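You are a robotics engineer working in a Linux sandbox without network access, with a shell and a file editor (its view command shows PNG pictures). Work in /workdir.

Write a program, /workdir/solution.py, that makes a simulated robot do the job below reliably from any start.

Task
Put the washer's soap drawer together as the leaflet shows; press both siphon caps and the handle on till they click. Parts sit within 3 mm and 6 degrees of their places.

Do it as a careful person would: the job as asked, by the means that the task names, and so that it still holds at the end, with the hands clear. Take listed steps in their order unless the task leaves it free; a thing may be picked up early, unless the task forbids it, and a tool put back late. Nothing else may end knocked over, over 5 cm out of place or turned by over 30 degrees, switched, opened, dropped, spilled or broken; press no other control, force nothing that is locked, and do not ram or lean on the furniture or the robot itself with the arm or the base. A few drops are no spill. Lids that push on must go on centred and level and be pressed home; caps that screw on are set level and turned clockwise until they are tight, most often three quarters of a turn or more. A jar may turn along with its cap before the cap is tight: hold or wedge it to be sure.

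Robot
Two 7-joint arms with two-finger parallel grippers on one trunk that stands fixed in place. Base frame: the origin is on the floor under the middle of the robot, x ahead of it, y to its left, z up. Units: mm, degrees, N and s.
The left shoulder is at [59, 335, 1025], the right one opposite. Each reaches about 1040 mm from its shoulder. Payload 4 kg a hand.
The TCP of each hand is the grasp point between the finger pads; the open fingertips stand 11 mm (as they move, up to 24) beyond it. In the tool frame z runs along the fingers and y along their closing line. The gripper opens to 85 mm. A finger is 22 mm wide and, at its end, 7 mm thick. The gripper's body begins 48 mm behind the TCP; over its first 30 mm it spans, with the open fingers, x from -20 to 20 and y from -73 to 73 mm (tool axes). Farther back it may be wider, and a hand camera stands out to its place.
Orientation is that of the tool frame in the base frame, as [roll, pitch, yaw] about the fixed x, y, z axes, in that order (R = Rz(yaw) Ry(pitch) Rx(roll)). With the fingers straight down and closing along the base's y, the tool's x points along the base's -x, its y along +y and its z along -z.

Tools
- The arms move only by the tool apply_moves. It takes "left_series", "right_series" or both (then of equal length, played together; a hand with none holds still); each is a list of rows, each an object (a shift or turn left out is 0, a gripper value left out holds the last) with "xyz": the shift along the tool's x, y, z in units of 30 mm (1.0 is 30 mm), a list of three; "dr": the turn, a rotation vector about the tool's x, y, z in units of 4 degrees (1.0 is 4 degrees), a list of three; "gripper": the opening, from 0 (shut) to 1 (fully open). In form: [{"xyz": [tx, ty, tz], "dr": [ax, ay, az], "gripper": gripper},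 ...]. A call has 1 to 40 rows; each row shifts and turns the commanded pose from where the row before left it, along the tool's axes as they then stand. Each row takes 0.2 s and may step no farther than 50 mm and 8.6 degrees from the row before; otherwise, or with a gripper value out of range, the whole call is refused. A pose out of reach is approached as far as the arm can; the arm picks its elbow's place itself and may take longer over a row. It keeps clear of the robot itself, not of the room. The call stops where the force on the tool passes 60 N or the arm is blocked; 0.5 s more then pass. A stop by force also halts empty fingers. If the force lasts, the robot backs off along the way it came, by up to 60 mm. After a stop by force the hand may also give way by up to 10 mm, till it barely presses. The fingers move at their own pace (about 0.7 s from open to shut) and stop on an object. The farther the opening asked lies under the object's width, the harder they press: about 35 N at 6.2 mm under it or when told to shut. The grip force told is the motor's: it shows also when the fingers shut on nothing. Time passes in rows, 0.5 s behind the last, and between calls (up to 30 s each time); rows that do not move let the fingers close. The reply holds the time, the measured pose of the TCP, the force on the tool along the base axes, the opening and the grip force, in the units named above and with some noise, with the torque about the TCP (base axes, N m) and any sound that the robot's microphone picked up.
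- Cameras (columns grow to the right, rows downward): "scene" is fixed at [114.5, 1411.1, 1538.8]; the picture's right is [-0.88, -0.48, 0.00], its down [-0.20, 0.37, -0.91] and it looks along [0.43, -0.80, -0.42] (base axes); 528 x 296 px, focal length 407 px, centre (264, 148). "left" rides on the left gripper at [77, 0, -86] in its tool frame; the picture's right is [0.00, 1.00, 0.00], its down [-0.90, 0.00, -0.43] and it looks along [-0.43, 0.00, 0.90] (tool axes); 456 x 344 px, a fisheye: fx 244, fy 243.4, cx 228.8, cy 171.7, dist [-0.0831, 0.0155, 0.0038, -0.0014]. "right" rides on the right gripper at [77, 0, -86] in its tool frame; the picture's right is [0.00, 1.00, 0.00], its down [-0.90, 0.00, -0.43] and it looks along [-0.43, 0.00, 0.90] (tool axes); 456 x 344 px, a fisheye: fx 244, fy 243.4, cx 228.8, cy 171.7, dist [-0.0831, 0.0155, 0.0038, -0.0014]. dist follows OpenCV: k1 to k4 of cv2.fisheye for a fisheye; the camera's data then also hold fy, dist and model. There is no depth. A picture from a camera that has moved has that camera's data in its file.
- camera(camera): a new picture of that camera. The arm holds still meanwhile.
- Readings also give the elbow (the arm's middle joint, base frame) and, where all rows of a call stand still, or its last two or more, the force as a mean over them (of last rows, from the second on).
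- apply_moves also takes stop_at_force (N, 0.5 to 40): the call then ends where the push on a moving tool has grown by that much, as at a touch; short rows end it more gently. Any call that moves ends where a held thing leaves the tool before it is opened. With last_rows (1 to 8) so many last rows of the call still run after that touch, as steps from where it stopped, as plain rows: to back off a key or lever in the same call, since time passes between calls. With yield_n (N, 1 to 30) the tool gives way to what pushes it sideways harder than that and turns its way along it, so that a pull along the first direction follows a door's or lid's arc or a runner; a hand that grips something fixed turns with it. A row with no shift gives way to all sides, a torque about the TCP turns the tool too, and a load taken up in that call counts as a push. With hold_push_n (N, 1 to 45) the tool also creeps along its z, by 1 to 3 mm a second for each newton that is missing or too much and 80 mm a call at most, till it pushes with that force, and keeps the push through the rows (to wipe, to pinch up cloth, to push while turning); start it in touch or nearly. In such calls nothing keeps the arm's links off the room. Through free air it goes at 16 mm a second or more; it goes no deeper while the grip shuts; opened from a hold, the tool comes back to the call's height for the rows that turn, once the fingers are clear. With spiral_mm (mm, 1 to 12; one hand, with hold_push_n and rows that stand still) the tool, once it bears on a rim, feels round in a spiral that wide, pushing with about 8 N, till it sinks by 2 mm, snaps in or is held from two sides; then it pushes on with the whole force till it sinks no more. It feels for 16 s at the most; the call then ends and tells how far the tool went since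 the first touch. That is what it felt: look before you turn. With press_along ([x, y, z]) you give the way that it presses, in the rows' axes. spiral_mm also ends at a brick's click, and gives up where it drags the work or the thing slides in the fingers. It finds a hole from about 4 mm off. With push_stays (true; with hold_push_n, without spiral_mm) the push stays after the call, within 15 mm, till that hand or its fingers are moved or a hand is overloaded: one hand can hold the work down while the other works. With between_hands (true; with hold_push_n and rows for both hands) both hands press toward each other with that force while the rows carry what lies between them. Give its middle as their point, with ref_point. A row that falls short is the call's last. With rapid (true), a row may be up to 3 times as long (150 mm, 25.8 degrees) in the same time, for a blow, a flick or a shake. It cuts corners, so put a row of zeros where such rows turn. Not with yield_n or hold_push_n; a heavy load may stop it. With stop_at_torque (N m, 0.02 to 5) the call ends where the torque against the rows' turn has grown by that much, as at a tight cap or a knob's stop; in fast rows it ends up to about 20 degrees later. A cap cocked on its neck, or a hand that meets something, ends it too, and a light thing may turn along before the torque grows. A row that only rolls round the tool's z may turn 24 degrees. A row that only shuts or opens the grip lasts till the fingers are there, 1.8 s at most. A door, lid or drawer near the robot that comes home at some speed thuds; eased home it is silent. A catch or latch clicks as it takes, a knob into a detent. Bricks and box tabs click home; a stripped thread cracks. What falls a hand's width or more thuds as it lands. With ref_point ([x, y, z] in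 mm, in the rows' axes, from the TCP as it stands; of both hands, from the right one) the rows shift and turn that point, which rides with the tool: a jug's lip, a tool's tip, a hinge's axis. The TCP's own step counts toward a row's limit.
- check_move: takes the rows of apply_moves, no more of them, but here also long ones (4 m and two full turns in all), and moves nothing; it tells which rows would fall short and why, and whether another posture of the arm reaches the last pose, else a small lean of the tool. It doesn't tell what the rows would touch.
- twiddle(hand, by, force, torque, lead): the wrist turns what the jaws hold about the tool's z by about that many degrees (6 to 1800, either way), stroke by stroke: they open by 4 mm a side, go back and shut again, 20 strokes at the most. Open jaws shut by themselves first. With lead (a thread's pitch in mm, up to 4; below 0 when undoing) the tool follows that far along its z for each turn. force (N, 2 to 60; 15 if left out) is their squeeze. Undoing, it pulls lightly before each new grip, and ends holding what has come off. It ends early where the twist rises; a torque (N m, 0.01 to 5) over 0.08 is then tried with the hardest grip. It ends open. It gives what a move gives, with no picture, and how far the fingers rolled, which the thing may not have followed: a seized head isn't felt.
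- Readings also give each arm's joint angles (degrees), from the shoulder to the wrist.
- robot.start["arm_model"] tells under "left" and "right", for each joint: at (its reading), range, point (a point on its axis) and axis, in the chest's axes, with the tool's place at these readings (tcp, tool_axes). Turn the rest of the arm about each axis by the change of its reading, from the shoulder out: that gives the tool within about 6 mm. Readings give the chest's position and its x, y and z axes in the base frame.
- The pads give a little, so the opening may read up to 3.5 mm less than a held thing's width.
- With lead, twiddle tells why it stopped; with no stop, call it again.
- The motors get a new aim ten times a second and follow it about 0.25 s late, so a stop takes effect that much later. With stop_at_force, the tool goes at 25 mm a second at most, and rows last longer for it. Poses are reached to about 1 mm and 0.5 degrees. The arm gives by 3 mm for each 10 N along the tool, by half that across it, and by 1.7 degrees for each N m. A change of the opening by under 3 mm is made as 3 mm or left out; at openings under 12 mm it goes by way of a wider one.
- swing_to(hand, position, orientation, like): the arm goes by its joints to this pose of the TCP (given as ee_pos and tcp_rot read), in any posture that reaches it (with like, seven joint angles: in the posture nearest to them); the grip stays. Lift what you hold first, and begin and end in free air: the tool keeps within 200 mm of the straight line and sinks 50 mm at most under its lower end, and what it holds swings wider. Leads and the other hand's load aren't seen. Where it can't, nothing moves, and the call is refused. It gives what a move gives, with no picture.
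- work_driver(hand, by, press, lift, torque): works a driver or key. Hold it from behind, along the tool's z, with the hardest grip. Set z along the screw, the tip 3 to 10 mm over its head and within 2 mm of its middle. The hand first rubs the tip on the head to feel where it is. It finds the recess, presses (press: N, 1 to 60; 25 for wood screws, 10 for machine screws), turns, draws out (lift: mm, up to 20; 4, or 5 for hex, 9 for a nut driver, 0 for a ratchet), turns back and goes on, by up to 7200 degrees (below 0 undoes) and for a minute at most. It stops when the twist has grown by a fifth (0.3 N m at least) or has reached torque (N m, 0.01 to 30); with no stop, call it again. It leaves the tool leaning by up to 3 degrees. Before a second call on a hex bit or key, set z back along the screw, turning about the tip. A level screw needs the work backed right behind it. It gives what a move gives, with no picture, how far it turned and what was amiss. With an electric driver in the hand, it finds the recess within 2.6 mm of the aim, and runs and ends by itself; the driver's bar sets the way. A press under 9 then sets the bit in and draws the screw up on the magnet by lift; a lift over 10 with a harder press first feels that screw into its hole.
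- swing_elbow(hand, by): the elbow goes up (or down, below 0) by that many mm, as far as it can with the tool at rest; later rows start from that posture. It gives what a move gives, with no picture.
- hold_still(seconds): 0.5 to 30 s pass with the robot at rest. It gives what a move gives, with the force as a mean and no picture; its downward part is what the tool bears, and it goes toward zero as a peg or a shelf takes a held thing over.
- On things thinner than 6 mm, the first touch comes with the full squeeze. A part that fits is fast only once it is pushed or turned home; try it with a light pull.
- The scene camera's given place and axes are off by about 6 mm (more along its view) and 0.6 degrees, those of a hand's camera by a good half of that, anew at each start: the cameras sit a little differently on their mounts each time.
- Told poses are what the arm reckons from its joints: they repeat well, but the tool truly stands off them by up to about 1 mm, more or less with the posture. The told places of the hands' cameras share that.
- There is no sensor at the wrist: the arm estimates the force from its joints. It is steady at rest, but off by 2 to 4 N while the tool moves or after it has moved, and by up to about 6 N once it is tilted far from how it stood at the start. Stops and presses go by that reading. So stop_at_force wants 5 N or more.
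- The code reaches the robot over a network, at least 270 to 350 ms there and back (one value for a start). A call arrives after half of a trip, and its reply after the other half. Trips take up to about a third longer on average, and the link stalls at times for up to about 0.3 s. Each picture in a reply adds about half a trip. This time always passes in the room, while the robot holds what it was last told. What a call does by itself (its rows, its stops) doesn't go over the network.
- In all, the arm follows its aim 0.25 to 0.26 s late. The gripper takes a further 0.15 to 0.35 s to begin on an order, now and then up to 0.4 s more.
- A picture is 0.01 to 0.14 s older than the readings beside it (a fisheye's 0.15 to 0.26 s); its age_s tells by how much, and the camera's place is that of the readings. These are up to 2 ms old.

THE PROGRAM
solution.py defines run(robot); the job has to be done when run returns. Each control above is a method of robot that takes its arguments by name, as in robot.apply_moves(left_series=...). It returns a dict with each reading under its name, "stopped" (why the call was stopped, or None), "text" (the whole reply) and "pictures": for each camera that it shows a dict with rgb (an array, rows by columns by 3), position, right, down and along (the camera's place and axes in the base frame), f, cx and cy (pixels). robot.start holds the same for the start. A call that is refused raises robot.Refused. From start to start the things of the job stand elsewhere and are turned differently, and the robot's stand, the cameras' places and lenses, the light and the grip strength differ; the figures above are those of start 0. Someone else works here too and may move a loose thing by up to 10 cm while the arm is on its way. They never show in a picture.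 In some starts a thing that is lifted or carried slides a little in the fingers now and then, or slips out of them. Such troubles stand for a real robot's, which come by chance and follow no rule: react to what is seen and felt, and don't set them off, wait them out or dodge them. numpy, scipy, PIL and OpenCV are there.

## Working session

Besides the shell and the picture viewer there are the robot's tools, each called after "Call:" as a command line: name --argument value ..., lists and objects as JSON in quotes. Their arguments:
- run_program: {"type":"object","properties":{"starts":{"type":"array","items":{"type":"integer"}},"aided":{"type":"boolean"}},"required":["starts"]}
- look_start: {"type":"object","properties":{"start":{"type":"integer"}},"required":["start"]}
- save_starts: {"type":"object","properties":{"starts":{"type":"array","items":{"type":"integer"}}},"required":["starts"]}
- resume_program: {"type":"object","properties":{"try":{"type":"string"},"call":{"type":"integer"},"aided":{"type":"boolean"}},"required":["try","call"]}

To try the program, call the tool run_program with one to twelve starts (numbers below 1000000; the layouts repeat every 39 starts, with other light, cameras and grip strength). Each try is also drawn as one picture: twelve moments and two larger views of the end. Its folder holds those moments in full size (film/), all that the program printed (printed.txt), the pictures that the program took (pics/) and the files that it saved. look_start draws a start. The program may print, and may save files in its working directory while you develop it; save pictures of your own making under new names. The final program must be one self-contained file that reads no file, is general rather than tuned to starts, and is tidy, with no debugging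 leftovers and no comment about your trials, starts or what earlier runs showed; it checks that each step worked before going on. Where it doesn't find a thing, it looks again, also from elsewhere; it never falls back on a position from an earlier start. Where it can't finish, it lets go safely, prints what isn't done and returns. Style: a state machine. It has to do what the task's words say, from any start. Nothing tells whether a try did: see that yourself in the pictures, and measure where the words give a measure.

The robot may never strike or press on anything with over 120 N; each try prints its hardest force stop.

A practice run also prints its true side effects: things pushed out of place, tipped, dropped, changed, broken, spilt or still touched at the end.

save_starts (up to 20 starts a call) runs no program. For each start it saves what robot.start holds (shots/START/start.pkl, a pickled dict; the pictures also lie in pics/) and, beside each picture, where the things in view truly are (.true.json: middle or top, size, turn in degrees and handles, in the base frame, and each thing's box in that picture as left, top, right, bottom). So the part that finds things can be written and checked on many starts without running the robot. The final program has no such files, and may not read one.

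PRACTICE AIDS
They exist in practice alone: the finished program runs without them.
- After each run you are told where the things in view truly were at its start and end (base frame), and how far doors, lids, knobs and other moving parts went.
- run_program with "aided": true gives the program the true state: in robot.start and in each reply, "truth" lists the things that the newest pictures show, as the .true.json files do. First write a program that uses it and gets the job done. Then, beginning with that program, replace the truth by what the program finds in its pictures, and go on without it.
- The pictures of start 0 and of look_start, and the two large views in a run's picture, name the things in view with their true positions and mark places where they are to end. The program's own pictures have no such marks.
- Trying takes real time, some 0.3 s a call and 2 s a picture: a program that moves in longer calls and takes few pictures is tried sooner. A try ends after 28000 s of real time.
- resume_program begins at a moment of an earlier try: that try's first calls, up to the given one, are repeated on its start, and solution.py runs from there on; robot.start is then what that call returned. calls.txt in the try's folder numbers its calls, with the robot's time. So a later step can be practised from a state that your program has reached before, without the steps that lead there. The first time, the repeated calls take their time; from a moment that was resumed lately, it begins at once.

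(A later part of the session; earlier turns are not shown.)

```bash
cd /workdir/dev; ./sl 170 | grep "gauge\|!!\|SPIRAL\|spiral\|Error" | cut -c1-160; ./sl 170 | sed -n '/== fit .handle/,$p' | head -30
```

```text
  gauge siphon cap 0.54 moved [-0.3, -0.2, 0.3, 0.4, 0.1, 0] to place [-0.5, -0, 0.1, 0.5, 0.1, -0.1] shell [0.3, -0.1, 0.2, -0, -0, 0.1] [1.5, -0.1, -0] [0, 1]
  gauge siphon cap 0.77 moved [1.6, -1, 1.3, -1.5, -1, -0] to place [4, -1.4, 39.5, -1.7, -1.2, 0.1] shell [-0.1, -0, -0.1, -0, 0, -0] [-0.4, 0.3, 0.1] [11, 12]
  gauge siphon cap 0.82 moved [0, -0.7, 0.3, -0.8, -0.3, -0] to place [0, -0.7, 0.3, -0.7, -0.3, -0] shell [-0, -0, 0, -0, 0, 0] [-0.1, -0.4, -0] [13, 14]
  gauge long divider 0.77 moved [0.1, 0, 0.7, -0.2, -0.1, -0.1] to place [2.1, 0.9, 70.5, 0.2, -2.3, 0.1] shell [0.1, 0.1, -0, 0, -0.1, -0] [-0, 0.6, 1.2] [17, 
  gauge long divider 0.86 moved [0.1, -0, 0.6, -0.2, 0, -0] to place [0.1, 0, 0.6, -0.2, 0.1, -0] shell [0.1, 0, -0.1, 0, -0, 0] [-0.2, -0.4, 0.3] [19, 20]
  gauge short divider 0.89 moved [-1.5, -0.2, 0.1, -0.3, 0.7, -0.5] to place [2.5, 1, 70.1, -0.1, -7.5, -0.9] shell [-0, -0.1, -0, -0, -0, 0] [-0.4, 0.6, 1.1] [
  gauge short divider 0.89 moved [1.3, 1.2, 0.6, 0.4, -0.5, 0.4] to place [1.3, 1.3, 0.6, 0.4, -0.5, 0.4] shell [-0, -0.1, 0, -0, 0, -0] [-0.1, -0.1, -0] [25, 2
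  gauge short divider 0.88 moved [1, 0.2, 0.3, 0, -0.3, 0.1] to place [3.3, -0.2, 69.2, 0, -8.5, 0.2] shell [0.4, -0.2, -0.2, -0, 0, -0.1] [0.1, 0.6, 0.7] [29, 
  gauge short divider 0.9 moved [-0.6, -0.2, -1.9, 0.5, 0.2, -0.3] to place [-0.6, -0.2, -1.9, 0.5, 0.2, -0.3] shell [-0, 0, -0, -0, 0, -0] [-0.4, 1.1, -2.2] [3
  gauge sieve 0.85 moved [0.5, 0.2, 0.6, 0.1, 0.1, 0.1] to place [-1.9, 0.1, 69.4, 0.2, 8.1, -0] shell [-0, -0, 0.1, 0, 0, 0] [-0.4, 0.4, 0.5] [35, 36]
  gauge sieve 0.74 moved [-0.5, -0.5, 0.1, 0.1, 0.1, 0] to place [-0.6, -0.5, 0.2, 0.1, 0.1, 0] shell [0, 0, -0.1, 0, 0, 0] [-0.5, 0.5, 0.3] [37, 38]
  gauge gel flap 0.96 moved [-0.5, 0, -0.9, 0.1, 0.5, 0] to place [-3.4, -1, 68.5, -0.1, 8.4, 0.1] shell [-0, 0, 0.1, 0, -0, -0] [-0.6, 0.3, 0.3] [41, 42]
  gauge gel flap 0.93 moved [0.2, -0.5, 0.2, -0.8, 0.4, 0.3] to place [0.2, -0.4, 0.3, -0.8, 0.4, 0.3] shell [0, -0, -0.1, 0, -0, -0] [-0.8, -0.1, 0.2] [43, 44]
  gauge softener cover 0.78 moved [0.4, -0.2, 0.5, -1.2, -0.5, -0.1] to place [-1.9, -0.6, 25.4, -1.3, -0.6, -0.3] shell [0.1, 0.4, -0.1, 0, 0, 0] [-0.3, -0.8, 
  gauge softener cover 0.8 moved [-0.6, 0, 0.8, -0.2, -0.1, 0.2] to place [-0.5, 0.1, 0.8, -0.2, -0.1, 0.2] shell [-0, 0.1, -0, 0, -0, 0] [0.1, 0.2, 0.3] [50, 5
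  gauge front panel 0.73 moved [1.2, 0.7, 0.6, 0.9, 0.7, 0] to place [2.8, 2.8, 71.6, 0.8, 4.4, -0.1] shell [-0, -0.1, 0.1, -0, 0, 0] [1.1, 0.1, 1.3] [54, 55]
  gauge front panel 0.88 moved [-0.2, 1.9, 0.8, 1.6, -0, -0.1] to place [-0.2, 1.6, 1, 1.7, -0, -0] shell [-0, 0.2, -0.1, -0, 0, -0] [-0.4, 0.7, 0.7] [56, 57]
  gauge handle 0.79 moved [0.7, 0.8, 0.1, 0.4, -0, 0.3] to place [0.3, 0.1, 19.3, 1.5, -0.2, 0.6] shell [-0.1, 0.3, -0.1, 0, 0.1, -0.3] [0.8, 0.4, 0.4] [64, 65,
  gauge handle 0.23 moved [2.5, 1.1, 1.6, 1.2, -2.5, -0.2] to place [0.8, -0.2, 3, 1.3, -2.9, -0.3] shell [-0.4, 0.6, 0.2, 0, -0, 0.2] [-0.7, 11, 0.3] [68, 69]
!! check: the handle is not seen in its place
  gauge handle 0.82 moved [-1.1, -0.4, 0.1, -2.2, 0.1, 1.1] to place [-0.7, -0.3, -1.9, -1, 0.1, 0.8] shell [0.3, -0.4, 0.3, -0, 0, 0] [0, -2.7, -0.8] [225, 226
!! The drawer is put together.
== fit [handle] t=1088 cpu=82 views=68 call=457
 l 3  F [1, 1, -2] open 14.1 29.3 [0.5, 0.4, 12.2, -2.2, -0.1, -0] 
 l 7 s12 F [1, 1, -2] open 14.1 29.6 [0.5, 0.3, 4.8, -2.2, -0.1, -0] 
 l 4 s14 F [0, 4, 1] open 14.1 30.1 [0.6, 0.4, 1.3, -1.9, -0.2, -0] 
== press [handle] t=1097 cpu=82 views=68 call=460
 l 3  F [-0, 5, 1] open 14.1 29.7 [0.5, 0.3, 0.1, -1.7, -0.2, -0] 
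 l 3  F [-0, 5, 2] open 14.1 29.6 [1, 0.2, -4.3, -1.9, -0.2, -0] 
 l 3  F [0, 5, 1] open 14.1 30.4 [1.2, 0.3, -7, -1.8, -0.2, -0] 
 l 3  F [0, 5, 1] open 14.1 30.1 [0.8, 0.4, -9.2, -1.8, -0.3, -0] 
 l 3  F [-2, 8, 2] open 14.1 29.2 [1, -0.2, -10.4, -1.4, -0.2, 0.1] heard: snap
 l 3  F [-1, 3, 2] open 14.1 30.3 [1, -0.2, -9.9, -1.2, -0.2, 0.1] 
== release [handle] t=1105 cpu=82 views=68 call=466
== check [handle] t=1113 cpu=82 views=68 call=470
  gauge handle 0.23 moved [2.5, 1.1, 1.6, 1.2, -2.5, -0.2] to place [0.8, -0.2, 3, 1.3, -2.9, -0.3] shell [-0.4, 0.6, 0.2, 0, -0, 0.2] [-0.7, 11, 0.3] [68, 69]
!! check: the handle is not seen in its place
== recover [handle] t=1113 cpu=83 views=70 call=472
== choose_part [handle] t=1113 cpu=83 views=70 call=472
== find [handle] t=1113 cpu=83 views=70 call=472
  spot handle False [53.2, 138, 45.8]  [0] [-0.7, 11, 0.3] [70, 71]
== look_round [handle] t=1134 cpu=87 views=72 call=480
  spot handle False None  [0.4, 0.4, 0.45, 0.44, 0.44, 0.28, 0.27, 0.25]  [70, 71, 72, 73]
== choose_part [handle] t=1155 cpu=108 views=75 call=489
== search [handle] t=1155 cpu=108 views=75 call=489
== take_stock [handle] t=1255 cpu=115 views=85 call=526
  spot handle True [54.5, 132.6, 28.5] [-0.01, -0.37, -0.93] [0.31, 0.35, 0.46, 0.79, 0.44, 0.32, 0.42, 0.42] [0.6, 5.6, -17] [75, 76, 77, 78]
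== choose_part [handle] t=1255 cpu=146 views=85 call=526
== find [handle] t=1255 cpu=146 views=85 call=526
  spot handle False [54.5, 132.6, 28.5]  [0.34] [0.6, 5.6, -17] [85, 86]
== look_round [handle] t=1312 cpu=149 views=87 call=535
  spot handle True [57.4, 132.4, 34.4] [0.01, 0.33, -0.94] [0.28, 0.17, 0.43, 0.58, 0.4, 0.35, 0.36, 0.32] [3.5, 5.4, -11.1] [85, 86, 87, 88]
```

```bash
cd /workdir; ls; ls src dev; wc -l src/*
```

```text
dev
pics
runs
shots
solution.py
src
src_v1
start0
tmp
tools_view.py
dev:
base.py
build.py
cal.pkl
cal4.pkl
dims.py
e.py
e1.py
e2.py
e3.py
ed.py
f1.py
fitlib.py
kit.pkl
lg
mounts.pkl
offline.py
ortho.py
pv.pkl
resume.py
sheet.py
sl
sol.py
t1.py
t_board.py
t_cache.py
t_cal.py
t_col.py
t_cover.py
t_crop.py
t_d1.py
t_find.py
t_handle.py
t_lay.py
t_pads.py
t_pads2.py
t_pads3.py
t_pads4.py
t_pads5.py
t_pads6.py
t_pads7.py
t_plan.py
t_post.py
t_rand.py
t_route.py
t_s.py
t_shell.py
t_shove.py
t_syn.py
trace.py
vis.py
x_collect.py
x_drag.py
x_h1.py
x_h2.py
x_jit.py
x_miss.py
x_prof.py
x_t.py
x_under.py

src:
10_head.py
20_shapes.py
30_vision.py
40_arm.py
50_parts.py
60_bench.py
70_plans.py
80_job.py
   102 src/10_head.py
   266 src/20_shapes.py
   297 src/30_vision.py
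   189 src/40_arm.py
   325 src/50_parts.py
   471 src/60_bench.py
   211 src/70_plans.py
   323 src/80_job.py
  2184 total
```

```bash
cd /workdir; cat src/80_job*
```

```text
# ------------------------------------------------------------------ the job

CLOSE_LOOK, MOST_SETBACKS, MOST_MOVES = 175.0, 10, 14


class Job:
    """The state machine: each state is a method that returns the next one."""

    def __init__(self, robot):
        self.bench = Bench(robot)
        self.part = self.plan = self.arm = None
        self.views, self.surveyed, self.moves, self.misses, self.fumbles = [], False, 0, 0, 0

    def run(self):
        state = self.find_board
        while state:
            try:
                state = state()
            except (Trouble, self.bench.robot.Refused) as trouble:
                print(f"{state.__name__}: {trouble}")
                self.bench.unrest += 1
                state = self.recover if self.bench.unrest < MOST_SETBACKS + 5 else None
        missing = [part.name for part in self.bench.parts if not part.fitted]
        print("Not done: " + ", ".join(missing) if missing else "The drawer is put together.")

    @property
    def due(self):
        """The part that comes next in the leaflet."""
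        return next((part for part in self.bench.parts if not part.fitted), None)

    @property
    def worn_out(self):
        return self.bench.unrest >= MOST_SETBACKS or self.moves > MOST_MOVES

    # ---- finding the kit

    def find_board(self):
        bench = self.bench
        for arm in bench.arms if bench.unrest else ():
            arm.move([shift(0, 30 * arm.side, 20) @ arm.aim @ turn(Z, 15)])
        self.views += [bench.look(arm) for arm in bench.arms]
        board = find_board(self.views)
        if board is None:
            raise Trouble("the board is not in sight")
        bench.lay_out(board)
        bench.shell.pose, bench.leaflet.pose = board @ SHELL_STANDS, board @ shift(y=-40) @ LEAFLET_STANDS
        return self.survey

    def survey(self):
        bench, views = self.bench, self.bench.tour()
        bench.find_kit(self.views + views)
        self.views, self.surveyed = views, True
        for part in bench.parts:
            part.pose = None if part.rack is None else bench.board.pose @ part.rack
        return self.take_stock

    def search(self):
        self.views = self.bench.tour()
        self.bench.follow_shell(self.views)
        return self.take_stock

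    def take_stock(self):
        """Finds the loose parts; the big ones, and those whose place is known, go first."""
        loose = [part for part in self.bench.parts if not part.fitted]
        for part in sorted(loose, key=lambda part: (isinstance(part, Handle) or part.pose is None, -len(part.shape.hull))):
            Search(self.bench, part, self.views).spot()
        if self.due.pose is None:
            raise Trouble(f"the {self.due.name} is nowhere to be seen")
        return self.choose_part

    # ---- taking a part

    def choose_part(self):
        """The part that is due, or one that lies in its way."""
        if self.worn_out or self.due is None:
            return self.finish
        if self.due.pose is None:
            return self.search
        self.part = self.bench.blocker(self.due) or self.due
        self.moves += 1
        return self.find

    def find(self):
        bench, part = self.bench, self.part
        self.views = [bench.look_at(part.marks(), wishes, CLOSE_LOOK, subject=part) for wishes in part.sides()]
        return self.size_up if Search(bench, part, self.views).confirm() else self.look_round

    def look_round(self):
        """Looks from three more sides round the spot where the part should have been."""
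        bench, part, spot = self.bench, self.part, self.part.middle
        points = spot + np.array(list(itertools.product((-35, 0, 35), (-35, 0, 35), (0,))))
        self.views += [bench.look_at(points, [heading(azimuth, 60)], 205, subject=part) for azimuth in (180, 70, -70)]
        found = Search(bench, part, self.views).spot()
        return self.size_up if found and np.linalg.norm(part.middle - spot) < 50 else self.choose_part

    def size_up(self):
        """Decides what the part needs; one that has clicked on is not pulled at."""
        bench, part = self.bench, self.part
        if part is not self.due and part is not bench.blocker(self.due):
            return self.choose_part
        if isinstance(part, Cap) and not part.orient(self.views, bench.things(part)):
            ends = [part.pose[:3, 2] * side + 0.8 * Z for side in (-1, 1)]
            self.views += [bench.look_at(part.marks(), [end], CLOSE_LOOK, subject=part) for end in ends if end[2] > 0]
            if not part.orient(self.views, bench.things(part)) and part.down[2] < -0.8:
                raise Trouble("it is not plain which end of the cap is open")
        if part.miss()[0] < 30:
            bench.follow_shell(self.views)
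            if part.clicked and not part.engaged():
                return self.search
        if part.engaged() and not (part.clicked and part.in_place()):
            return self.press_home
        return self.done if part.in_place() else self.choose_grip

    def choose_grip(self):
        planner = Planner(self.bench, self.part)
        self.plan = planner.best() if self.part is self.due else next(planner.shifts(), None)
        if self.plan is None or self.misses > 1:
            self.plan, self.misses = planner.shove() or self.plan, 0
        if self.plan is None:
            raise Trouble(f"there is no way to take the {self.part.name}")
        self.fumbles = 0
        return self.reach if self.plan.grip.width else self.shove

    def shove(self):
        """Pushes a part that the fingers cannot get round out into the open."""
        part, arm = self.part, self.plan.arm
        self.come_behind(self.plan)
        way = unit(self.plan.place[:3, 3] - part.pose[:3, 3])
        arm.follow([pose(PUSHING_GAP * way) @ self.plan.place @ self.plan.grip.hold], step=4, stop_at_force=12)
        part.pose = pose(-PUSHING_GAP * way) @ arm.tool @ inverse(self.plan.grip.hold)
        arm.follow([pose(-PUSHING_GAP * way) @ arm.tool], step=4)
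        self.bench.let_go(arm, 0, above(arm.aim, APPROACH))
        return self.choose_part

    def come_behind(self, plan):
        """Brings the shut fingers down behind the part."""
        arm, ready = plan.arm, self.part.pose @ plan.grip.hold
        arm.set_fingers(0)
        self.bench.travel(arm, above(ready, APPROACH))
        arm.trim(above(ready, APPROACH - 15))
        arm.way_back = above(ready, APPROACH)
        if arm.follow([ready], step=5, stop_at_force=10) and apart(arm.tool, ready)[0] > 3:
            raise Trouble(f"the fingers met something on the way to the {self.part.name}")

    def reach(self):
        """Brings the open fingers over the part and makes sure that it is still there."""
        bench, part, arm, grip = self.bench, self.part, self.plan.arm, self.plan.grip
        arm.open_round(grip.width, self.plan.gap)
        bench.travel(arm, above(part.pose @ grip.hold, APPROACH))
        view, before = bench.look(arm), part.pose
        if not Search(bench, part, [view]).bears_out():
            raise Trouble(f"the {part.name} is not where it was")
        Search(bench, part, self.views + [view]).refine(before)
        return self.take

    def take(self):
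        bench, part, arm, grip = self.bench, self.part, self.plan.arm, self.plan.grip
        grasp = part.pose @ grip.hold
        arm.trim(above(grasp, APPROACH - 15))
        self.misses += 1
        self.close_on(grasp, above(grasp, APPROACH))
        self.misses = 0
        others = bench.obstacles(part)
        height = next((height for height in (25, 45, 70) if bench.room(arm, above(grasp, height), others) > 4), 90)
        if arm.follow([above(grasp, height)], step=5, stop_at_force=min(11 + 2 * bench.unrest, 20)):
            arm.follow([grasp], step=3, stop_at_force=10)
            bench.let_go(arm, 2, above(grasp, APPROACH))
            raise Trouble(f"the {part.name} does not come free")
        return self.carry_on

    def close_on(self, grasp, way_back):
        part, plan, arm = self.part, self.plan, self.plan.arm
        arm.way_back = way_back
        if arm.follow([grasp], step=5, stop_at_force=10):
            raise Trouble(f"the fingers met something on the way to the {part.name}")
        arm.grasp(part, plan.grip.width)
        twin = inverse(part.place) @ plan.place if plan.final else np.eye(4)
        arm.load, arm.hold, arm.way_back, self.arm = part, twin @ plan.grip.hold, None, arm

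    def carry_on(self):
        return self.aim if self.plan.final else self.pass_on if self.plan.onward else self.set_down

    def set_down(self):
        bench, arm = self.bench, self.arm
        down = self.plan.place @ arm.hold
        bench.travel(arm, shift(z=25) @ down)
        arm.trim(shift(z=12) @ down)
        arm.follow([shift(z=-0.5) @ down], step=2, stop_at_force=7)
        bench.let_go(arm, FINGER_GAP, above(arm.aim, APPROACH))
        return self.choose_part

    def pass_on(self):
        """Holds the part out to the other hand, which takes it as it is needed."""
        bench, part, giver, onward = self.bench, self.part, self.arm, self.plan.onward
        taker, hold, plan = onward.arm, onward.grip.hold, self.plan
        bench.travel(giver, plan.place @ giver.hold)
        taker.open_round(onward.grip.width, onward.gap)
        bench.travel(taker, part.pose @ hold @ shift(z=-STAND_OFF))
        bench.gauge_load(giver, [bench.look(arm) for arm in bench.arms])
        way_back = part.pose @ hold @ shift(z=-STAND_OFF)
        taker.trim(part.pose @ hold @ shift(z=-30))
        self.plan = onward
        try:
            self.close_on(part.pose @ hold, way_back)
        except Trouble:
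            self.plan = plan
            raise
        bench.let_go(giver, FINGER_GAP, giver.aim @ shift(z=-STAND_OFF))
        return self.aim

    # ---- putting it in

    def aim(self):
        """Holds the part just before its place and measures how it sits in the fingers."""
        bench, part, arm = self.bench, self.part, self.arm
        bench.travel(arm, part.place @ shift(z=6) @ part.entry_path()[0] @ arm.hold)
        marks = np.vstack([part.marks(25), carry(part.place @ part.entry_path()[-1] @ inverse(part.pose), part.marks(8))])
        views = [bench.look_at(marks, wishes, CLOSE_LOOK, subject=part) for wishes in part.sides_for_aiming()]
        views.append(bench.look(arm))
        bench.follow_shell(views)
        bench.gauge_load(arm, views)
        return self.fit

    def height(self):
        """How far the held part still has to go."""
        return offset(self.part.place, self.part.pose)[2]

    def fit(self):
        part, arm, steps = self.part, self.arm, self.part.entry_path()
        path, clicks = [part.place @ step @ part.guided(arm.hold) for step in steps + [shift(z=-0.5)]], arm.clicks
        arm.trim(path[0])
        stopped = arm.follow(path[1:-1], step=1.5, turn_step=1.5, stop_at_force=12)
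        if not stopped and self.height() < steps[-1][2, 3] + 2.5:
            arm.follow(path[-1:], step=3, stop_at_force=14)
        if isinstance(part, Cap) and self.height() > steps[-1][2, 3] + 1:
            arm.push(-Z, 12, self.height() - steps[-1][2, 3] + 2)
        if part.clicks and self.height() > steps[-1][2, 3] + 1:
            arm.feel_round(-part.place[:3, 2])
        part.clicked = part.clicks and arm.clicks > clicks
        if not part.clicked and self.height() > (steps[-1][2, 3] + 1 if part.clicks else 2.8):
            return self.back_out
        return self.press if part.clicks and not part.clicked else self.release

    def press(self):
        """A part that has not clicked is only let go if it will stay where it is."""
        part, spare = self.part, 3.5 + max(self.bench.shell_shift[1], 0)
        part.clicked = self.arm.push(-part.place[:3, 2], part.hardest_push, self.height() + spare)
        return self.release if part.clicked or part.down[2] < -0.9 else self.back_out

    def back_out(self):
        part, arm = self.part, self.arm
        arm.follow([pose(part.place[:3, 2] * (part.entry_path()[0][2, 3] - self.height())) @ arm.tool], step=4)
        raise Trouble(f"the {part.name} does not go in")

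    def release(self):
        part, arm, clicks = self.part, self.arm, self.arm.clicks
        room = finger_room(self.bench, part, part.place, self.plan.grip._replace(hold=arm.hold), 0)
        self.bench.let_go(arm, np.clip(room - 1, part.least_gap, FINGER_GAP), pose(5 * part.place[:3, 2]) @ above(arm.aim, APPROACH))
        part.clicked = part.clicked and arm.clicks >= clicks
        return self.check

    def press_home(self):
        """Pushes a part that has not clicked with the shut fingers."""
        bench, part = self.bench, self.part
        plan = Planner(bench, part).prod()
        if plan is None:
            raise Trouble(f"there is no way to push the {part.name}")
        self.come_behind(plan)
        ready = plan.arm.aim
        plan.arm.push(-part.place[:3, 2], part.hardest_push, 20)
        part.clicked = True
        plan.arm.follow([ready], step=5)
        bench.let_go(plan.arm, 0, plan.arm.way_back)
        return self.check

    def check(self):
        bench, part = self.bench, self.part
        views = [bench.look(arm) for arm in bench.arms]
        bench.follow_shell(views)
        part.pose = part.place
        if bench.gauge(part, views, play(2, 3)) < 0.5 or not part.in_place():
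            raise Trouble(f"the {part.name} is not seen in its place")
        return self.done if part.clicks == part.clicked else self.press_home

    def done(self):
        self.part.fitted = True
        self.bench.unrest = self.moves = 0
        return self.choose_part

    # ---- setbacks and the end

    def recover(self):
        """Frees the hands; a part that is still held is tried again a few times before it is laid aside."""
        bench, self.arm = self.bench, None
        if not self.surveyed:
            return None if self.worn_out else self.find_board if bench.board.pose is None else self.survey
        for arm in bench.arms:
            if arm.load and arm.holding():
                self.arm = arm
            else:
                if arm.load:
                    arm.load.pose = bench.ground(arm.load).settle(arm.load.shape, [arm.load.pose])[0]
                bench.let_go(arm, 2, arm.way_back)
        if self.arm is None:
            return self.choose_part
        self.fumbles += 1
        return self.lay_aside if self.worn_out or self.fumbles > 4 else self.carry_on

    def lay_aside(self):
        part, arm = self.part, self.arm
        places = [pose(spot - part.middle) @ part.pose for spot, _ in Planner(self.bench, part).free_spots()] + [part.pose]
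        places = self.bench.ground(part).settle(part.shape, places)
        costs = ease(arm, places[:-1] @ arm.hold, steepest=100)
        self.plan = self.plan._replace(place=places[np.argmin(np.r_[costs, 1e6])], final=False, onward=None)
        return self.set_down

    def finish(self):
        for arm in self.bench.arms:
            self.bench.park(arm)


def run(robot):
    Job(robot).run()
```

```bash
cd /workdir; cat src/60_bench.py
```

```text
# ------------------------------------------------------------------ the work place

GAZES = unit(np.array([(across, up, 1) for across in (0, -0.35, 0.35) for up in (-0.1, -0.4)]) @ EYE[:3, :3].T)
STANCES = np.array([turn(heading(azimuth), tilt) @ turn(Z, yaw) @ turn(Y, 180)
                    for tilt in (0, 12, 24, 36, 46, 56) for azimuth in range(0, 360, 30 if tilt else 360)
                    for yaw in range(0, 360, 15)])
WIDE_BERTH = 21.0
GROUND_SIZE = (TABLE.high - TABLE.low)[:2].astype(int)


@lru_cache(maxsize=60)
def tops(shape, place):
    """The squares of the ground's map that a shape at a place (as bytes) stands over, and its height there."""
    body, eye = Body(shape, np.frombuffer(place).reshape(4, 4)), 1e6 * Z
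    flat = np.clip(carry(body.pose, shape.hull)[:, :2], 0, GROUND_SIZE - 1).astype(int)
    window = tuple(slice(low, high + 1) for low, high in zip(flat.min(0), flat.max(0)))
    rays = unit(np.moveaxis(np.mgrid[window + (slice(1),)], 0, -1) - eye)[:, :, 0]
    return window, eye[2] + body.entry(eye, rays.reshape(-1, 3)).reshape(rays.shape[:2]) * rays[..., 2]


class Ground:
    """The height of all that stands on the table, for each square millimetre: what a loose part rests on."""

    def __init__(self, board, bodies):
        self.frame = board @ pose(TABLE.low * (1, 1, 0))
        heights = np.full(GROUND_SIZE, TABLE.high[2], np.float32)
        for body in bodies:
            window, top = tops(body.shape, (inverse(self.frame) @ body.pose).tobytes())
            heights[window] = np.maximum(heights[window], top)
        self.lean, self.fat = cv2.erode(heights, np.ones((4, 4))), cv2.dilate(heights, np.ones((7, 7)))

    def level(self, points):
        """Its greatest height, in the base frame, under these points."""
        squares = np.clip(np.round(carry(inverse(self.frame), points)[..., :2]).astype(int), 0, GROUND_SIZE - 1)
        return self.fat[squares[..., 0], squares[..., 1]].max() + self.frame[2, 3]

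    def lifts(self, shape, poses):
        """How far each pose of a shape would have to rise to rest on it, at the least and at the most."""
        local, points = inverse(self.frame) @ poses, np.vstack([shape.creases[0][::3], shape.skin[0][::17]])
        points = points @ local[:, :3, :3].transpose(0, 2, 1) + local[:, None, :3, 3]
        x, y = np.clip(np.round(points[..., :2]).astype(int), 0, GROUND_SIZE - 1).transpose(2, 0, 1)
        return [(heights[x, y] - points[..., 2]).max(1) for heights in (self.lean, self.fat)]

    def misfit(self, shape, poses):
        """How far each pose is sunk into it (above 0) or floats over it (below 0)."""
        return np.clip(0, *self.lifts(shape, poses))

    def settle(self, shape, poses):
        poses = np.array(poses)
        poses[:, 2, 3] += self.lifts(shape, poses)[0]
        return poses


def cheapest_first(choices, surcharge, most):
    """Yields choices, given as (cost, ...), by their whole cost.  The surcharge, which is None for
    a choice that will not do, is slow to work out; that is done for the likeliest few only."""
    priced = []
    for index in np.argsort([choice[0] for choice in choices]):
        cost, *choice = choices[index]
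        while priced and priced[0][0] <= cost:
            yield choices[heapq.heappop(priced)[1]][1:]
        extra = surcharge(*choice)
        if extra is not None:
            heapq.heappush(priced, (cost + extra, index))
            most -= 1
        if most == 0:
            break
    yield from (choices[index][1:] for _, index in sorted(priced))


class Bench:
    """What is known of the work place, and how the hands get about in it."""

    def __init__(self, robot):
        self.robot, self.readings = robot, dict(robot.start)
        self.arms = [Arm(robot, name, self.readings) for name in ("left", "right")]
        self.board, self.table, self.racks = Body(BOARD, None), Body(TABLE, None), Body(RACKS, None, "black")
        self.shell, self.leaflet = Body(SHELL, None, "grey"), Body(LEAFLET, None, "any")
        self.surrounds, self.parts = Body(SURROUNDS, None), kit(self.shell)
        self.unrest, self.random = 0, np.random.default_rng(0)

    def lay_out(self, board):
        self.board.pose = self.table.pose = self.racks.pose = self.surrounds.pose = board

    def on_board(self, x, y, z=0.0):
        return carry(self.board.pose, (x, y, z))

    def things(self, *but):
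        """Everything whose place is known, but for these."""
        bodies = [self.board, self.table, self.racks, self.shell, self.leaflet] + self.parts
        return [body for body in bodies if body.pose is not None and body not in but]

    def obstacles(self, *but):
        return self.things(*but) + [self.surrounds]

    def other(self, arm):
        return self.arms[arm is self.arms[0]]

    def view(self, reply, arm):
        return View(reply["pictures"][arm.name], arm, arm.tool, [arm.hand] + self.other(arm).limbs)

    def look(self, arm):
        self.readings.update(self.robot.camera(camera=arm.name))
        return self.view(self.readings, arm)

    def room(self, arm, tool, bodies, enough=WIDE_BERTH):
        """How far the hand, with what it holds or the space between its fingers, would be from these bodies."""
        held = carry(inverse(arm.hold), arm.load.shape.hull) if arm.load else JAWS.hull
        return clearance(carry(tool, np.vstack([arm.hand.shape.hull[::3], held[::2]])), bodies, enough)

    def crowded(self, arm, tool, margin=0.0):
        """Whether an arm would come too near the other one at a tool pose."""
        other = self.other(arm)
        return (cdist(arm.bones(tool), other.bones(other.aim)).min() < 135 + margin
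                or self.room(arm, tool, other.limbs, 31 + margin) < 30 + margin)

    def clear_above(self, arm, tool):
        """The lowest pose over a tool pose that gives everything a wide berth, and the room that it has."""
        poses = [shift(z=height) @ tool for height in range(0, 121, 15)]
        rooms = [self.room(arm, raised, self.obstacles(arm.load)) for raised in poses]
        return poses[np.argmax(rooms)], max(rooms)

    def detours(self, arm, start, end, chances):
        """The corners of ways between two poses: straight, over the top, and some that are drawn by lot.
        For a hand that holds a part, those that stay over the board come first."""
        ways = [[]]
        for rise, share, aside in itertools.product((0, 30, 65, 110, 170), (0, 0.6), (0 * X, -0.8 * X, 1.5 * arm.side * Y)):
            level = max(start[2, 3], end[2, 3]) + rise
            if (rise or not aside.any()) and (chances or not share):
                ways.append([pose(aside * rise + (level - tool[2, 3]) * Z) @ righted(tool, share) for tool in (start, end)])
        for _ in range(chances):
            ways.append([pose(self.random.normal((-30, 50 * arm.side, 50), 50))
                         @ righted(tool @ shift(z=-self.random.uniform(0, 70)), self.random.random()) for tool in (start, end)])

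        def overhang(corners):
            places = np.abs(carry(inverse(self.board.pose), [tool[:3, 3] for tool in corners + [start, end]]))[:, :2]
            return np.max(places - BOARD.high[:2] + 25, initial=0)

        return sorted(ways, key=overhang) if arm.load else ways

    def routes(self, arm, goal, alone, chances):
        """Clear ways from where the tool is to a pose in free air."""
        (start, first_room), (end, last_room) = self.clear_above(arm, arm.aim), self.clear_above(arm, goal)
        bodies, needed = self.obstacles(arm.load), min(first_room, last_room) - 3
        least_slack = min(arm.slack([start, end]).min(), 0) - 5
        for corners in self.detours(arm, start, end, chances):
            poses = arm.sweep([start] + corners + [end])
            if arm.slack(poses).min() > least_slack and all(
                    self.room(arm, tool, bodies) > needed and (alone or not self.crowded(arm, tool, -15))
                    for tool in poses[::2] + poses[1::2]):
                yield blend(arm.aim, start, 15) + [start] + poses + [end] + blend(end, goal, 15)

    def go(self, arm, goal, chances=0, first=True):
        """Takes the tool to a pose in free air, if it can; if it goes first, a free hand makes way for it."""
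        self.unwind(arm)
        other = self.other(arm)
        first = first and not other.load
        for poses in itertools.islice(self.routes(arm, goal, first, chances), 2 + chances // 10):
            if first and any(self.crowded(arm, tool, 40) for tool in poses[::-1]):
                self.park(other)
            if arm.can_follow(poses):
                arm.move(poses)
                return True
        return False

    def travel(self, arm, goal):
        if not self.go(arm, goal, 60):
            self.swing_away(arm)
            if not self.go(arm, goal, 60):
                raise Trouble(f"there is no clear way for the {arm.name} hand")

    def parking_place(self, arm):
        """Where a hand waits; with a part in it, it stays over the board."""
        spot = self.on_board(0, 190 * arm.side, 230) if arm.load else (420, 550 * arm.side, self.board.pose[2, 3] + 280)
        return pose(spot) @ turn(Z, 150 * arm.side) @ turn(Y, 180)

    def park(self, arm):
        if apart(arm.aim, self.parking_place(arm))[0] > 20 and not self.go(arm, self.parking_place(arm), 60, False):
            self.swing_away(arm)

    def swing_away(self, arm):
        """Goes up high, and from there by the joints to the parking place, in the usual posture."""
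        if arm.load and not self.other(arm).load:
            self.park(self.other(arm))
        arm.follow([shift(z=max(self.parking_place(arm)[2, 3] - 20 - arm.aim[2, 3], 0)) @ arm.aim], step=20)
        arm.swing(self.parking_place(arm))

    def unwind(self, arm):
        """Brings an arm that has strayed from its usual posture back to it."""
        if arm.flipped:
            self.swing_away(arm)
        arm.raise_elbow()

    def let_go(self, arm, gap, way_back):
        """Opens the fingers a little, draws them off what they stand round, and opens them wide above it."""
        arm.load, arm.way_back = None, way_back
        if way_back is not None:
            arm.open_round(arm.opening, gap)
            arm.move([way_back], step=12)
            arm.way_back = None
        if arm.opening < FULL_OPENING - 3:
            arm.follow([shift(z=max(self.board.pose[2, 3] + 125 - arm.aim[2, 3], 0)) @ arm.aim])
            arm.set_fingers(FULL_OPENING)

    def blocker(self, part):
        """A loose part that lies where this one has to go, or None."""
        way = np.vstack([carry(part.place @ step, part.shape.hull) for step in [np.eye(4)] + part.entry_path()])
        loose = [other for other in self.parts if other is not part and not other.fitted and other.pose is not None]
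        return next((other for other in loose if clearance(way, [other], 5.0) < 4), None)

    def vantages(self, arms, points, wishes, distance, subject):
        """Arms and tool poses that show the points from about one of the wished-for sides, the best first."""
        busy = [body for arm in self.arms if arm.load for body in arm.limbs]
        crowd = cKDTree(np.vstack([carry(body.pose, body.shape.hull[::5]) for body in busy + [self.shell]]))
        choices = []
        for arm, (rank, gaze), extra in itertools.product(arms, enumerate(GAZES), (0, 35, 70, 110)):
            toward = -STANCES[:, :3, :3] @ gaze
            off_wish = np.degrees(np.arccos(np.clip((toward @ unit(np.array(wishes)).T).max(1), -1, 1)))
            tools, toward, off_wish = STANCES[off_wish < 35], toward[off_wish < 35], off_wish[off_wish < 35]
            tools[:, :3, 3] = points.mean(0) + toward * (distance + extra) - tools[:, :3, :3] @ EYE[:3, 3]
            slack, twist = arm.slack(tools), arm.posture(tools)[3]
            costs = (off_wish + 5 * min(rank, 2) + 0.25 * extra + 15 * (1 + tools[:, 2, 2]) + 0.5 * np.maximum(15 - slack, 0)
                     + 0.03 * arm.trespass(tools) + 0.03 * np.abs(twist - arm.posture(arm.aim)[3])
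                     + 0.01 * np.linalg.norm(tools[:, :3, 3] - arm.aim[:3, 3], axis=1))
            hands = arm.hand.shape.hull[::60] @ tools[:, :3, :3].transpose(0, 2, 1) + tools[:, None, :3, 3]
            usable = ((slack > 2) & (hands[..., 2].min(1) > self.board.pose[2, 3] + 25)
                      & np.isinf(crowd.query(hands, distance_upper_bound=32)[0]).all(1))
            choices += [(cost, arm, tool) for cost, tool in zip(costs[usable], tools[usable])]

        def hidden(arm, tool):
            if self.room(arm, tool, self.obstacles()) < WIDE_BERTH or busy and self.crowded(arm, tool):
                return None
            blinds = self.things(subject) + busy + [Body(arm.hand.shape, tool)]
            return 90 * (1 - in_sight(carry(tool, EYE[:3, 3]), points, blinds).mean())

        return cheapest_first(choices, hidden, 150)

    def look_at(self, points, wishes, distance, arms=None, subject=None):
        """A picture of the points; after setbacks it is taken from another side."""
        free = arms or [arm for arm in self.arms if not arm.load]
        wishes = carry(turn(Z, min(self.unrest, 3) * self.random.uniform(-15, 15)), wishes)
        for arm, tool in itertools.islice(self.vantages(free, points, wishes, distance, subject), 12):
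            if self.go(arm, tool):
                return self.look(arm)
        raise Trouble("there is no place to look from")

    def patch(self, x, y, z, half_x, half_y, count=5):
        """Points spread over a level patch above the board."""
        steps = np.linspace(-1, 1, count)
        return carry(self.board.pose, [(x + i * half_x, y + j * half_y, z) for i in steps for j in steps])

    def tour(self):
        """Pictures of the whole table."""
        return [self.look_at(self.patch(*patch), [wish], distance, [arm]) for arm in self.arms[::-1]
                for patch, wish, distance in (((10, arm.side * 270, 0, 120, 80), heading(-90 * arm.side, 85), 310),
                                              ((10, arm.side * 330, 0, 120, 50), heading(90 * arm.side, 62), 290),
                                              ((0, arm.side * 20, 58, 110, 110), Z, 240),
                                              ((55, -20, 58, 70, 120), heading(90 * arm.side, 52), 230),
                                              ((55, -20, 58, 70, 120), heading(180, 55), 210))]

    # ---- measuring things

    def find_kit(self, views):
        """Sets the cameras' places and colours, and the places of the board, the shell and the leaflet."""
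        pads = Body(OPEN_PADS, np.eye(4))
        pad_views = [view_of_pads([view for view in views if view.arm is arm]) for arm in self.arms]
        for view in pad_views:
            find_mount(view, pads)
        fit_edges([silhouette(view, "wood") for view in views], {self.board: play(15, (0.01, 0.01, 3))},
                  [], [self.shell], reaches=(24, 18, 12, 8, 6, 4))
        self.shell.pose = self.board.pose @ SHELL_STANDS
        fit_edges(views + pad_views, {self.shell: play(3, (0.01, 0.01, 1))}, [pads],
                  reaches=(6, 5, 4, 3, 2, 2, 1.5, 1.5), mounts=True)
        if support(views, self.shell, [])[0] < 0.62:
            raise Trouble("the drawer's shell is not plain to see")
        self.lay_out(self.shell.pose @ inverse(SHELL_STANDS))
        for view in views:
            view.casts.clear()
        floor = self.patch(*SHELL_STANDS[:2, 3], FLOOR + 0.5, 55, 100, 12)
        for arm in self.arms:
            tones = np.vstack([sample(view.rgb, view.project(floor)[None])[0][view.sees(floor, [self.shell])]
                               for view in views if view.arm is arm])
            tint = tones[np.argsort(tones.sum(1))[:len(tones) // 3]].mean(0)
            arm.white = tint / tint.mean() * np.median(tones)
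        places = [self.board.pose @ shift(x, y) @ LEAFLET_STANDS for x in (0, 7) for y in range(-140, 100, 4)]
        self.leaflet.pose = max(places, key=lambda place: support(views, Body(SHEET, place), [self.shell])[0])

    def ground(self, *but):
        return Ground(self.board.pose, self.things(self.table, *but))

    def fit_shell(self, views, start, slack=play((1, 1.5, 0.5), (0.05, 0.05, 0.3)), free=()):
        """Measures the shell, with the free bodies, from a start; the parts that are in it go along.
        It tells how well the pictures bear the shell out."""
        free = {self.shell: slack, **dict(free)}
        seats = {part: inverse(self.shell.pose) @ part.pose for part in self.parts if part.fitted and part not in free}

        def put(place):
            self.shell.pose = place
            for part, seat in seats.items():
                part.pose = place @ seat

        put(start)
        fit_edges(views, free, [], self.things(*free), reaches=(5, 4, 3, 2, 1.5, 1.5))
        put(self.shell.pose)
        return support(views, self.shell, self.things(self.shell))[0]

    @property
    def shell_shift(self):
        """How the shell stands off its place in the fixture, which is open toward the front."""
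        return offset(self.board.pose @ SHELL_STANDS, self.shell.pose)

    def follow_shell(self, views):
        """Measures the shell again; it may have slid in its fixture, or together with the board."""
        before = self.shell.pose
        found = [(self.fit_shell(views, before), self.shell.pose)]
        if found[0][0] < 0.6:
            found += [(self.fit_shell(views, before @ shift(x, y), play((3, 3, 0.3), (0.05, 0.05, 1))) - 0.08, self.shell.pose)
                      for x, y in itertools.product((0, -5, 5), (0, -6, 6, -12, 12, 20))]
            self.fit_shell(views, max(found, key=lambda result: result[0])[1])
        if apart(before, self.shell.pose)[0] > 3:
            x, y, _, _, _, yaw = self.shell_shift
            boards = [self.board.pose @ SHELL_STANDS @ nudge((x, along, 0, 0, 0, yaw)) @ inverse(SHELL_STANDS)
                      for along in (min(y, 0), y)]
            self.board.pose = self.racks.pose = max(
                boards, key=lambda board: support(views, Body(RACKS, board), self.things(self.racks, self.board))[0])

    def borne_out(self, part, views):
        """How well the edges in the pictures bear out a part's pose (1 at best)."""
        share, count = support(views, part, self.things(part))
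        return share * min(count / 40, 1)

    def gauge(self, part, views, slack):
        """Measures a part and what it goes on in the same pictures; tells how well they bear the part out."""
        free = {part: slack} if part.base is self.shell else {part: slack, part.base: play(0.7, 0.5)}
        self.fit_shell(views, self.shell.pose, free=free)
        return self.borne_out(part, views)

    def gauge_load(self, arm, views):
        """Measures how a part sits in the fingers, in which it may have slid and swung."""
        part, others, found = arm.load, self.things(arm.load), []
        slack = play((3, 0.7, 3), (1.5, 5, 1.5), arm.tool[:3, :3])
        for x, z, swing in sorted(itertools.product((0, -5, 5), (0, 5, -5, 10), (0, -8, 8, -16, 16)), key=np.linalg.norm):
            part.pose = arm.tool @ nudge((x, 0, z, 0, swing, 0)) @ inverse(arm.hold)
            fit_edges(views, {part: slack}, [], others, reaches=(5, 4, 3, 2, 1.5, 1.5))
            slid = apart(part.pose, arm.tool @ inverse(arm.hold))[1]
            found.append((self.borne_out(part, views) - 0.006 * slid, part.pose))
            if found[-1][0] > 0.72:
                break
        part.pose = max(found, key=lambda result: result[0])[1]
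        if self.gauge(part, views, slack) < 0.5:
            raise Trouble(f"the {part.name} is not plain to see in the fingers")
        arm.hold = inverse(part.pose) @ arm.tool


class Search:
    """Looks for one part in some pictures."""

    def __init__(self, bench, part, views):
        self.bench, self.part, self.ground = bench, part, bench.ground(part)
        self.evidence = [view.evidence(part.colour, bench.table, bench.things(part)) for view in views]

    def watching(self, point):
        """The evidence of the pictures that were taken near a point and face it."""
        return [seen for seen in self.evidence if np.linalg.norm(seen.view.eye - point) < 450
                and seen.view.sees(point[None], [])[0]]

    def patches(self):
        """The middles of the biggest patches of the part's colour on which the pictures agree."""
        grid = np.moveaxis(np.mgrid[TABLE.low[0]:TABLE.high[0]:4, TABLE.low[1]:TABLE.high[1]:4, :1], 0, -1)[:, :, 0]
        spots, size, plans = [carry(self.bench.board.pose, grid + height * Z) for height in (2, 14, 35, 60)], self.part.shape.size, []
        for level, points in enumerate(spots):
            votes = np.array([vote(seen, points) for seen in self.evidence])
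            pro, contra = np.maximum(votes, 0).sum(0), np.maximum(-votes, 0).sum(0)
            plans.append(cv2.GaussianBlur(np.maximum(pro - 0.7 * contra, 0.15 * pro), (0, 0), size / 20) * (1 - level / 10))
        plans, spots = np.array(plans), np.array(spots)
        for _ in range(4):
            spot = spots[np.unravel_index(plans.argmax(), plans.shape)]
            if plans.max() > 0.03:
                yield spot
            plans[np.linalg.norm((spots - spot)[..., :2], axis=-1) < size / 2] = 0

    def merit(self, evidence, poses):
        """How well poses cover the part's colour, and rest low on what is under them."""
        shape = self.part.shape
        right, wrong = coverage(evidence, shape, poses)
        height = (poses @ np.r_[shape.middle, 1])[:, 2] - self.bench.board.pose[2, 3]
        return right - wrong - 0.002 * height - 0.02 * np.minimum(np.abs(self.ground.misfit(shape, poses)), 15)

    def resting(self, spot, merit):
        """The best poses near a spot in which the part lies flat."""
        shape, settle = self.part.shape, partial(self.ground.settle, self.part.shape)
        steps = [(*heading(azimuth) * shape.size / 6 * far, 0, 0, yaw) for yaw in range(0, 360, 15)
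                 for far, azimuth in [(0, 0)] + [(1, azimuth) for azimuth in range(0, 360, 60)]]
        for rest in self.part.rests:
            poses = settle(pose(spot) @ nudge(steps) @ rest @ pose(-shape.middle))
            first = poses[merit(poses).argmax()]
            for best in (first, turn(Z, 180, carry(first, shape.middle)) @ first):
                for spreads in ((shape.size / 9, shape.size / 9, 0, 0, 0, 14), (2, 2, 0, 5, 5, 3)):
                    best = climb(merit, best, spreads, shape.middle, settle=settle)
                yield best

    def leaning(self, spot, merit):
        """The best poses near a spot in which the part lies anyhow."""
        shape, random = self.part.shape, np.random.default_rng(2)
        steps = np.hstack([random.normal(size=(2000, 3)) * shape.size / 12,
                           Rotation.random(2000, random_state=2).as_rotvec(degrees=True)])
        poses = self.ground.settle(shape, pose(spot) @ nudge(steps) @ pose(-shape.middle))
        spreads = np.repeat([shape.size / 12, 14], 3)
        poses = np.array([climb(merit, start, spreads, shape.middle, 5) for start in poses[np.argsort(-merit(poses))[:8]]])
        best = poses[merit(poses).argmax()]
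        for axis, degrees in [(X, 0), (X, 180), (Y, 90), (Y, 180), (Y, 270), (Z, 180)]:
            yield climb(merit, best @ turn(axis, degrees, shape.middle), spreads / 2, shape.middle, 9)

    def guesses(self, way):
        """The six likeliest rough poses of the part, of which a patch gives three at the most."""
        found = []
        for spot in filter(self.watching, self.patches()):
            merit = partial(self.merit, self.watching(spot))
            found += heapq.nlargest(3, ((merit(place[None])[0], place) for place in way(spot, merit)), key=lambda guess: guess[0])
        return [place for value, place in heapq.nlargest(6, found, key=lambda guess: guess[0]) if value > 0.03]

    def refine(self, start):
        """Fits the part from a rough pose, and tells how well the pictures bear that out (1 at best)."""
        part, others = self.part, self.bench.things(self.part)
        part.pose = start
        evidence = self.watching(part.middle)
        views = [seen.view for seen in evidence]
        if not views:
            return 0.0
        fit_edges(views, {part: play(3, 5)}, [], others, reaches=(5, 4, 3, 2))
        part.level()
        misfit = self.ground.misfit(part.shape, part.pose[None])[0]
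        if abs(misfit) < 6:
            part.pose = shift(z=misfit) @ part.pose
        fit_edges(views, {part: play((2, 2, 0.25), (1, 1, 3))}, [], others, reaches=(3, 2, 1.5, 1.5))
        right, wrong = (share[0] for share in coverage(evidence, part.shape, part.pose[None]))
        agreement = (right - wrong + 0.01) / (right + wrong + 0.04)
        return self.bench.borne_out(part, views) * np.clip(agreement / 0.5, 0, 1) * (1 if abs(misfit) < 6 else 0.75)

    def bears_out(self):
        """Whether nothing in the pictures speaks against the part's being where it is thought to be."""
        part, views = self.part, [seen.view for seen in self.evidence]
        twin = Body(part.shape, part.pose)
        others = self.bench.things(part)
        fit_edges(views, {twin: play(1.5, 1.5)}, [], others, reaches=(4, 3, 2))
        share, count = support(views, twin, others)
        right, wrong = coverage(self.evidence, part.shape, twin.pose[None])
        return (share > 0.4 or count < 25) and wrong[0] < right[0] + 0.05

    def confirm(self):
        """Whether the part lies about as it was thought to; it is then measured."""
        before = self.part.pose
        if self.refine(before) > 0.62 and apart(before, self.part.pose)[0] < 12:
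            return True
        self.part.pose = before
        return False

    def spot(self):
        """Looks for the part, first where it was and where it came; its pose is None if it is not in the pictures."""
        part, found = self.part, [(0.0, None)]
        for start in (part.pose, None if part.rack is None else self.bench.board.pose @ part.rack):
            if start is not None and max(merit for merit, _ in found) < 0.7:
                found.append((self.refine(start), part.pose))
        for way in (self.resting, self.leaning):
            if max(merit for merit, _ in found) < 0.7:
                found += [(self.refine(start), part.pose) for start in self.guesses(way)]
        merit, place = max(found, key=lambda result: result[0])
        part.pose = place if merit > 0.48 else None
        return part.pose is not None
```

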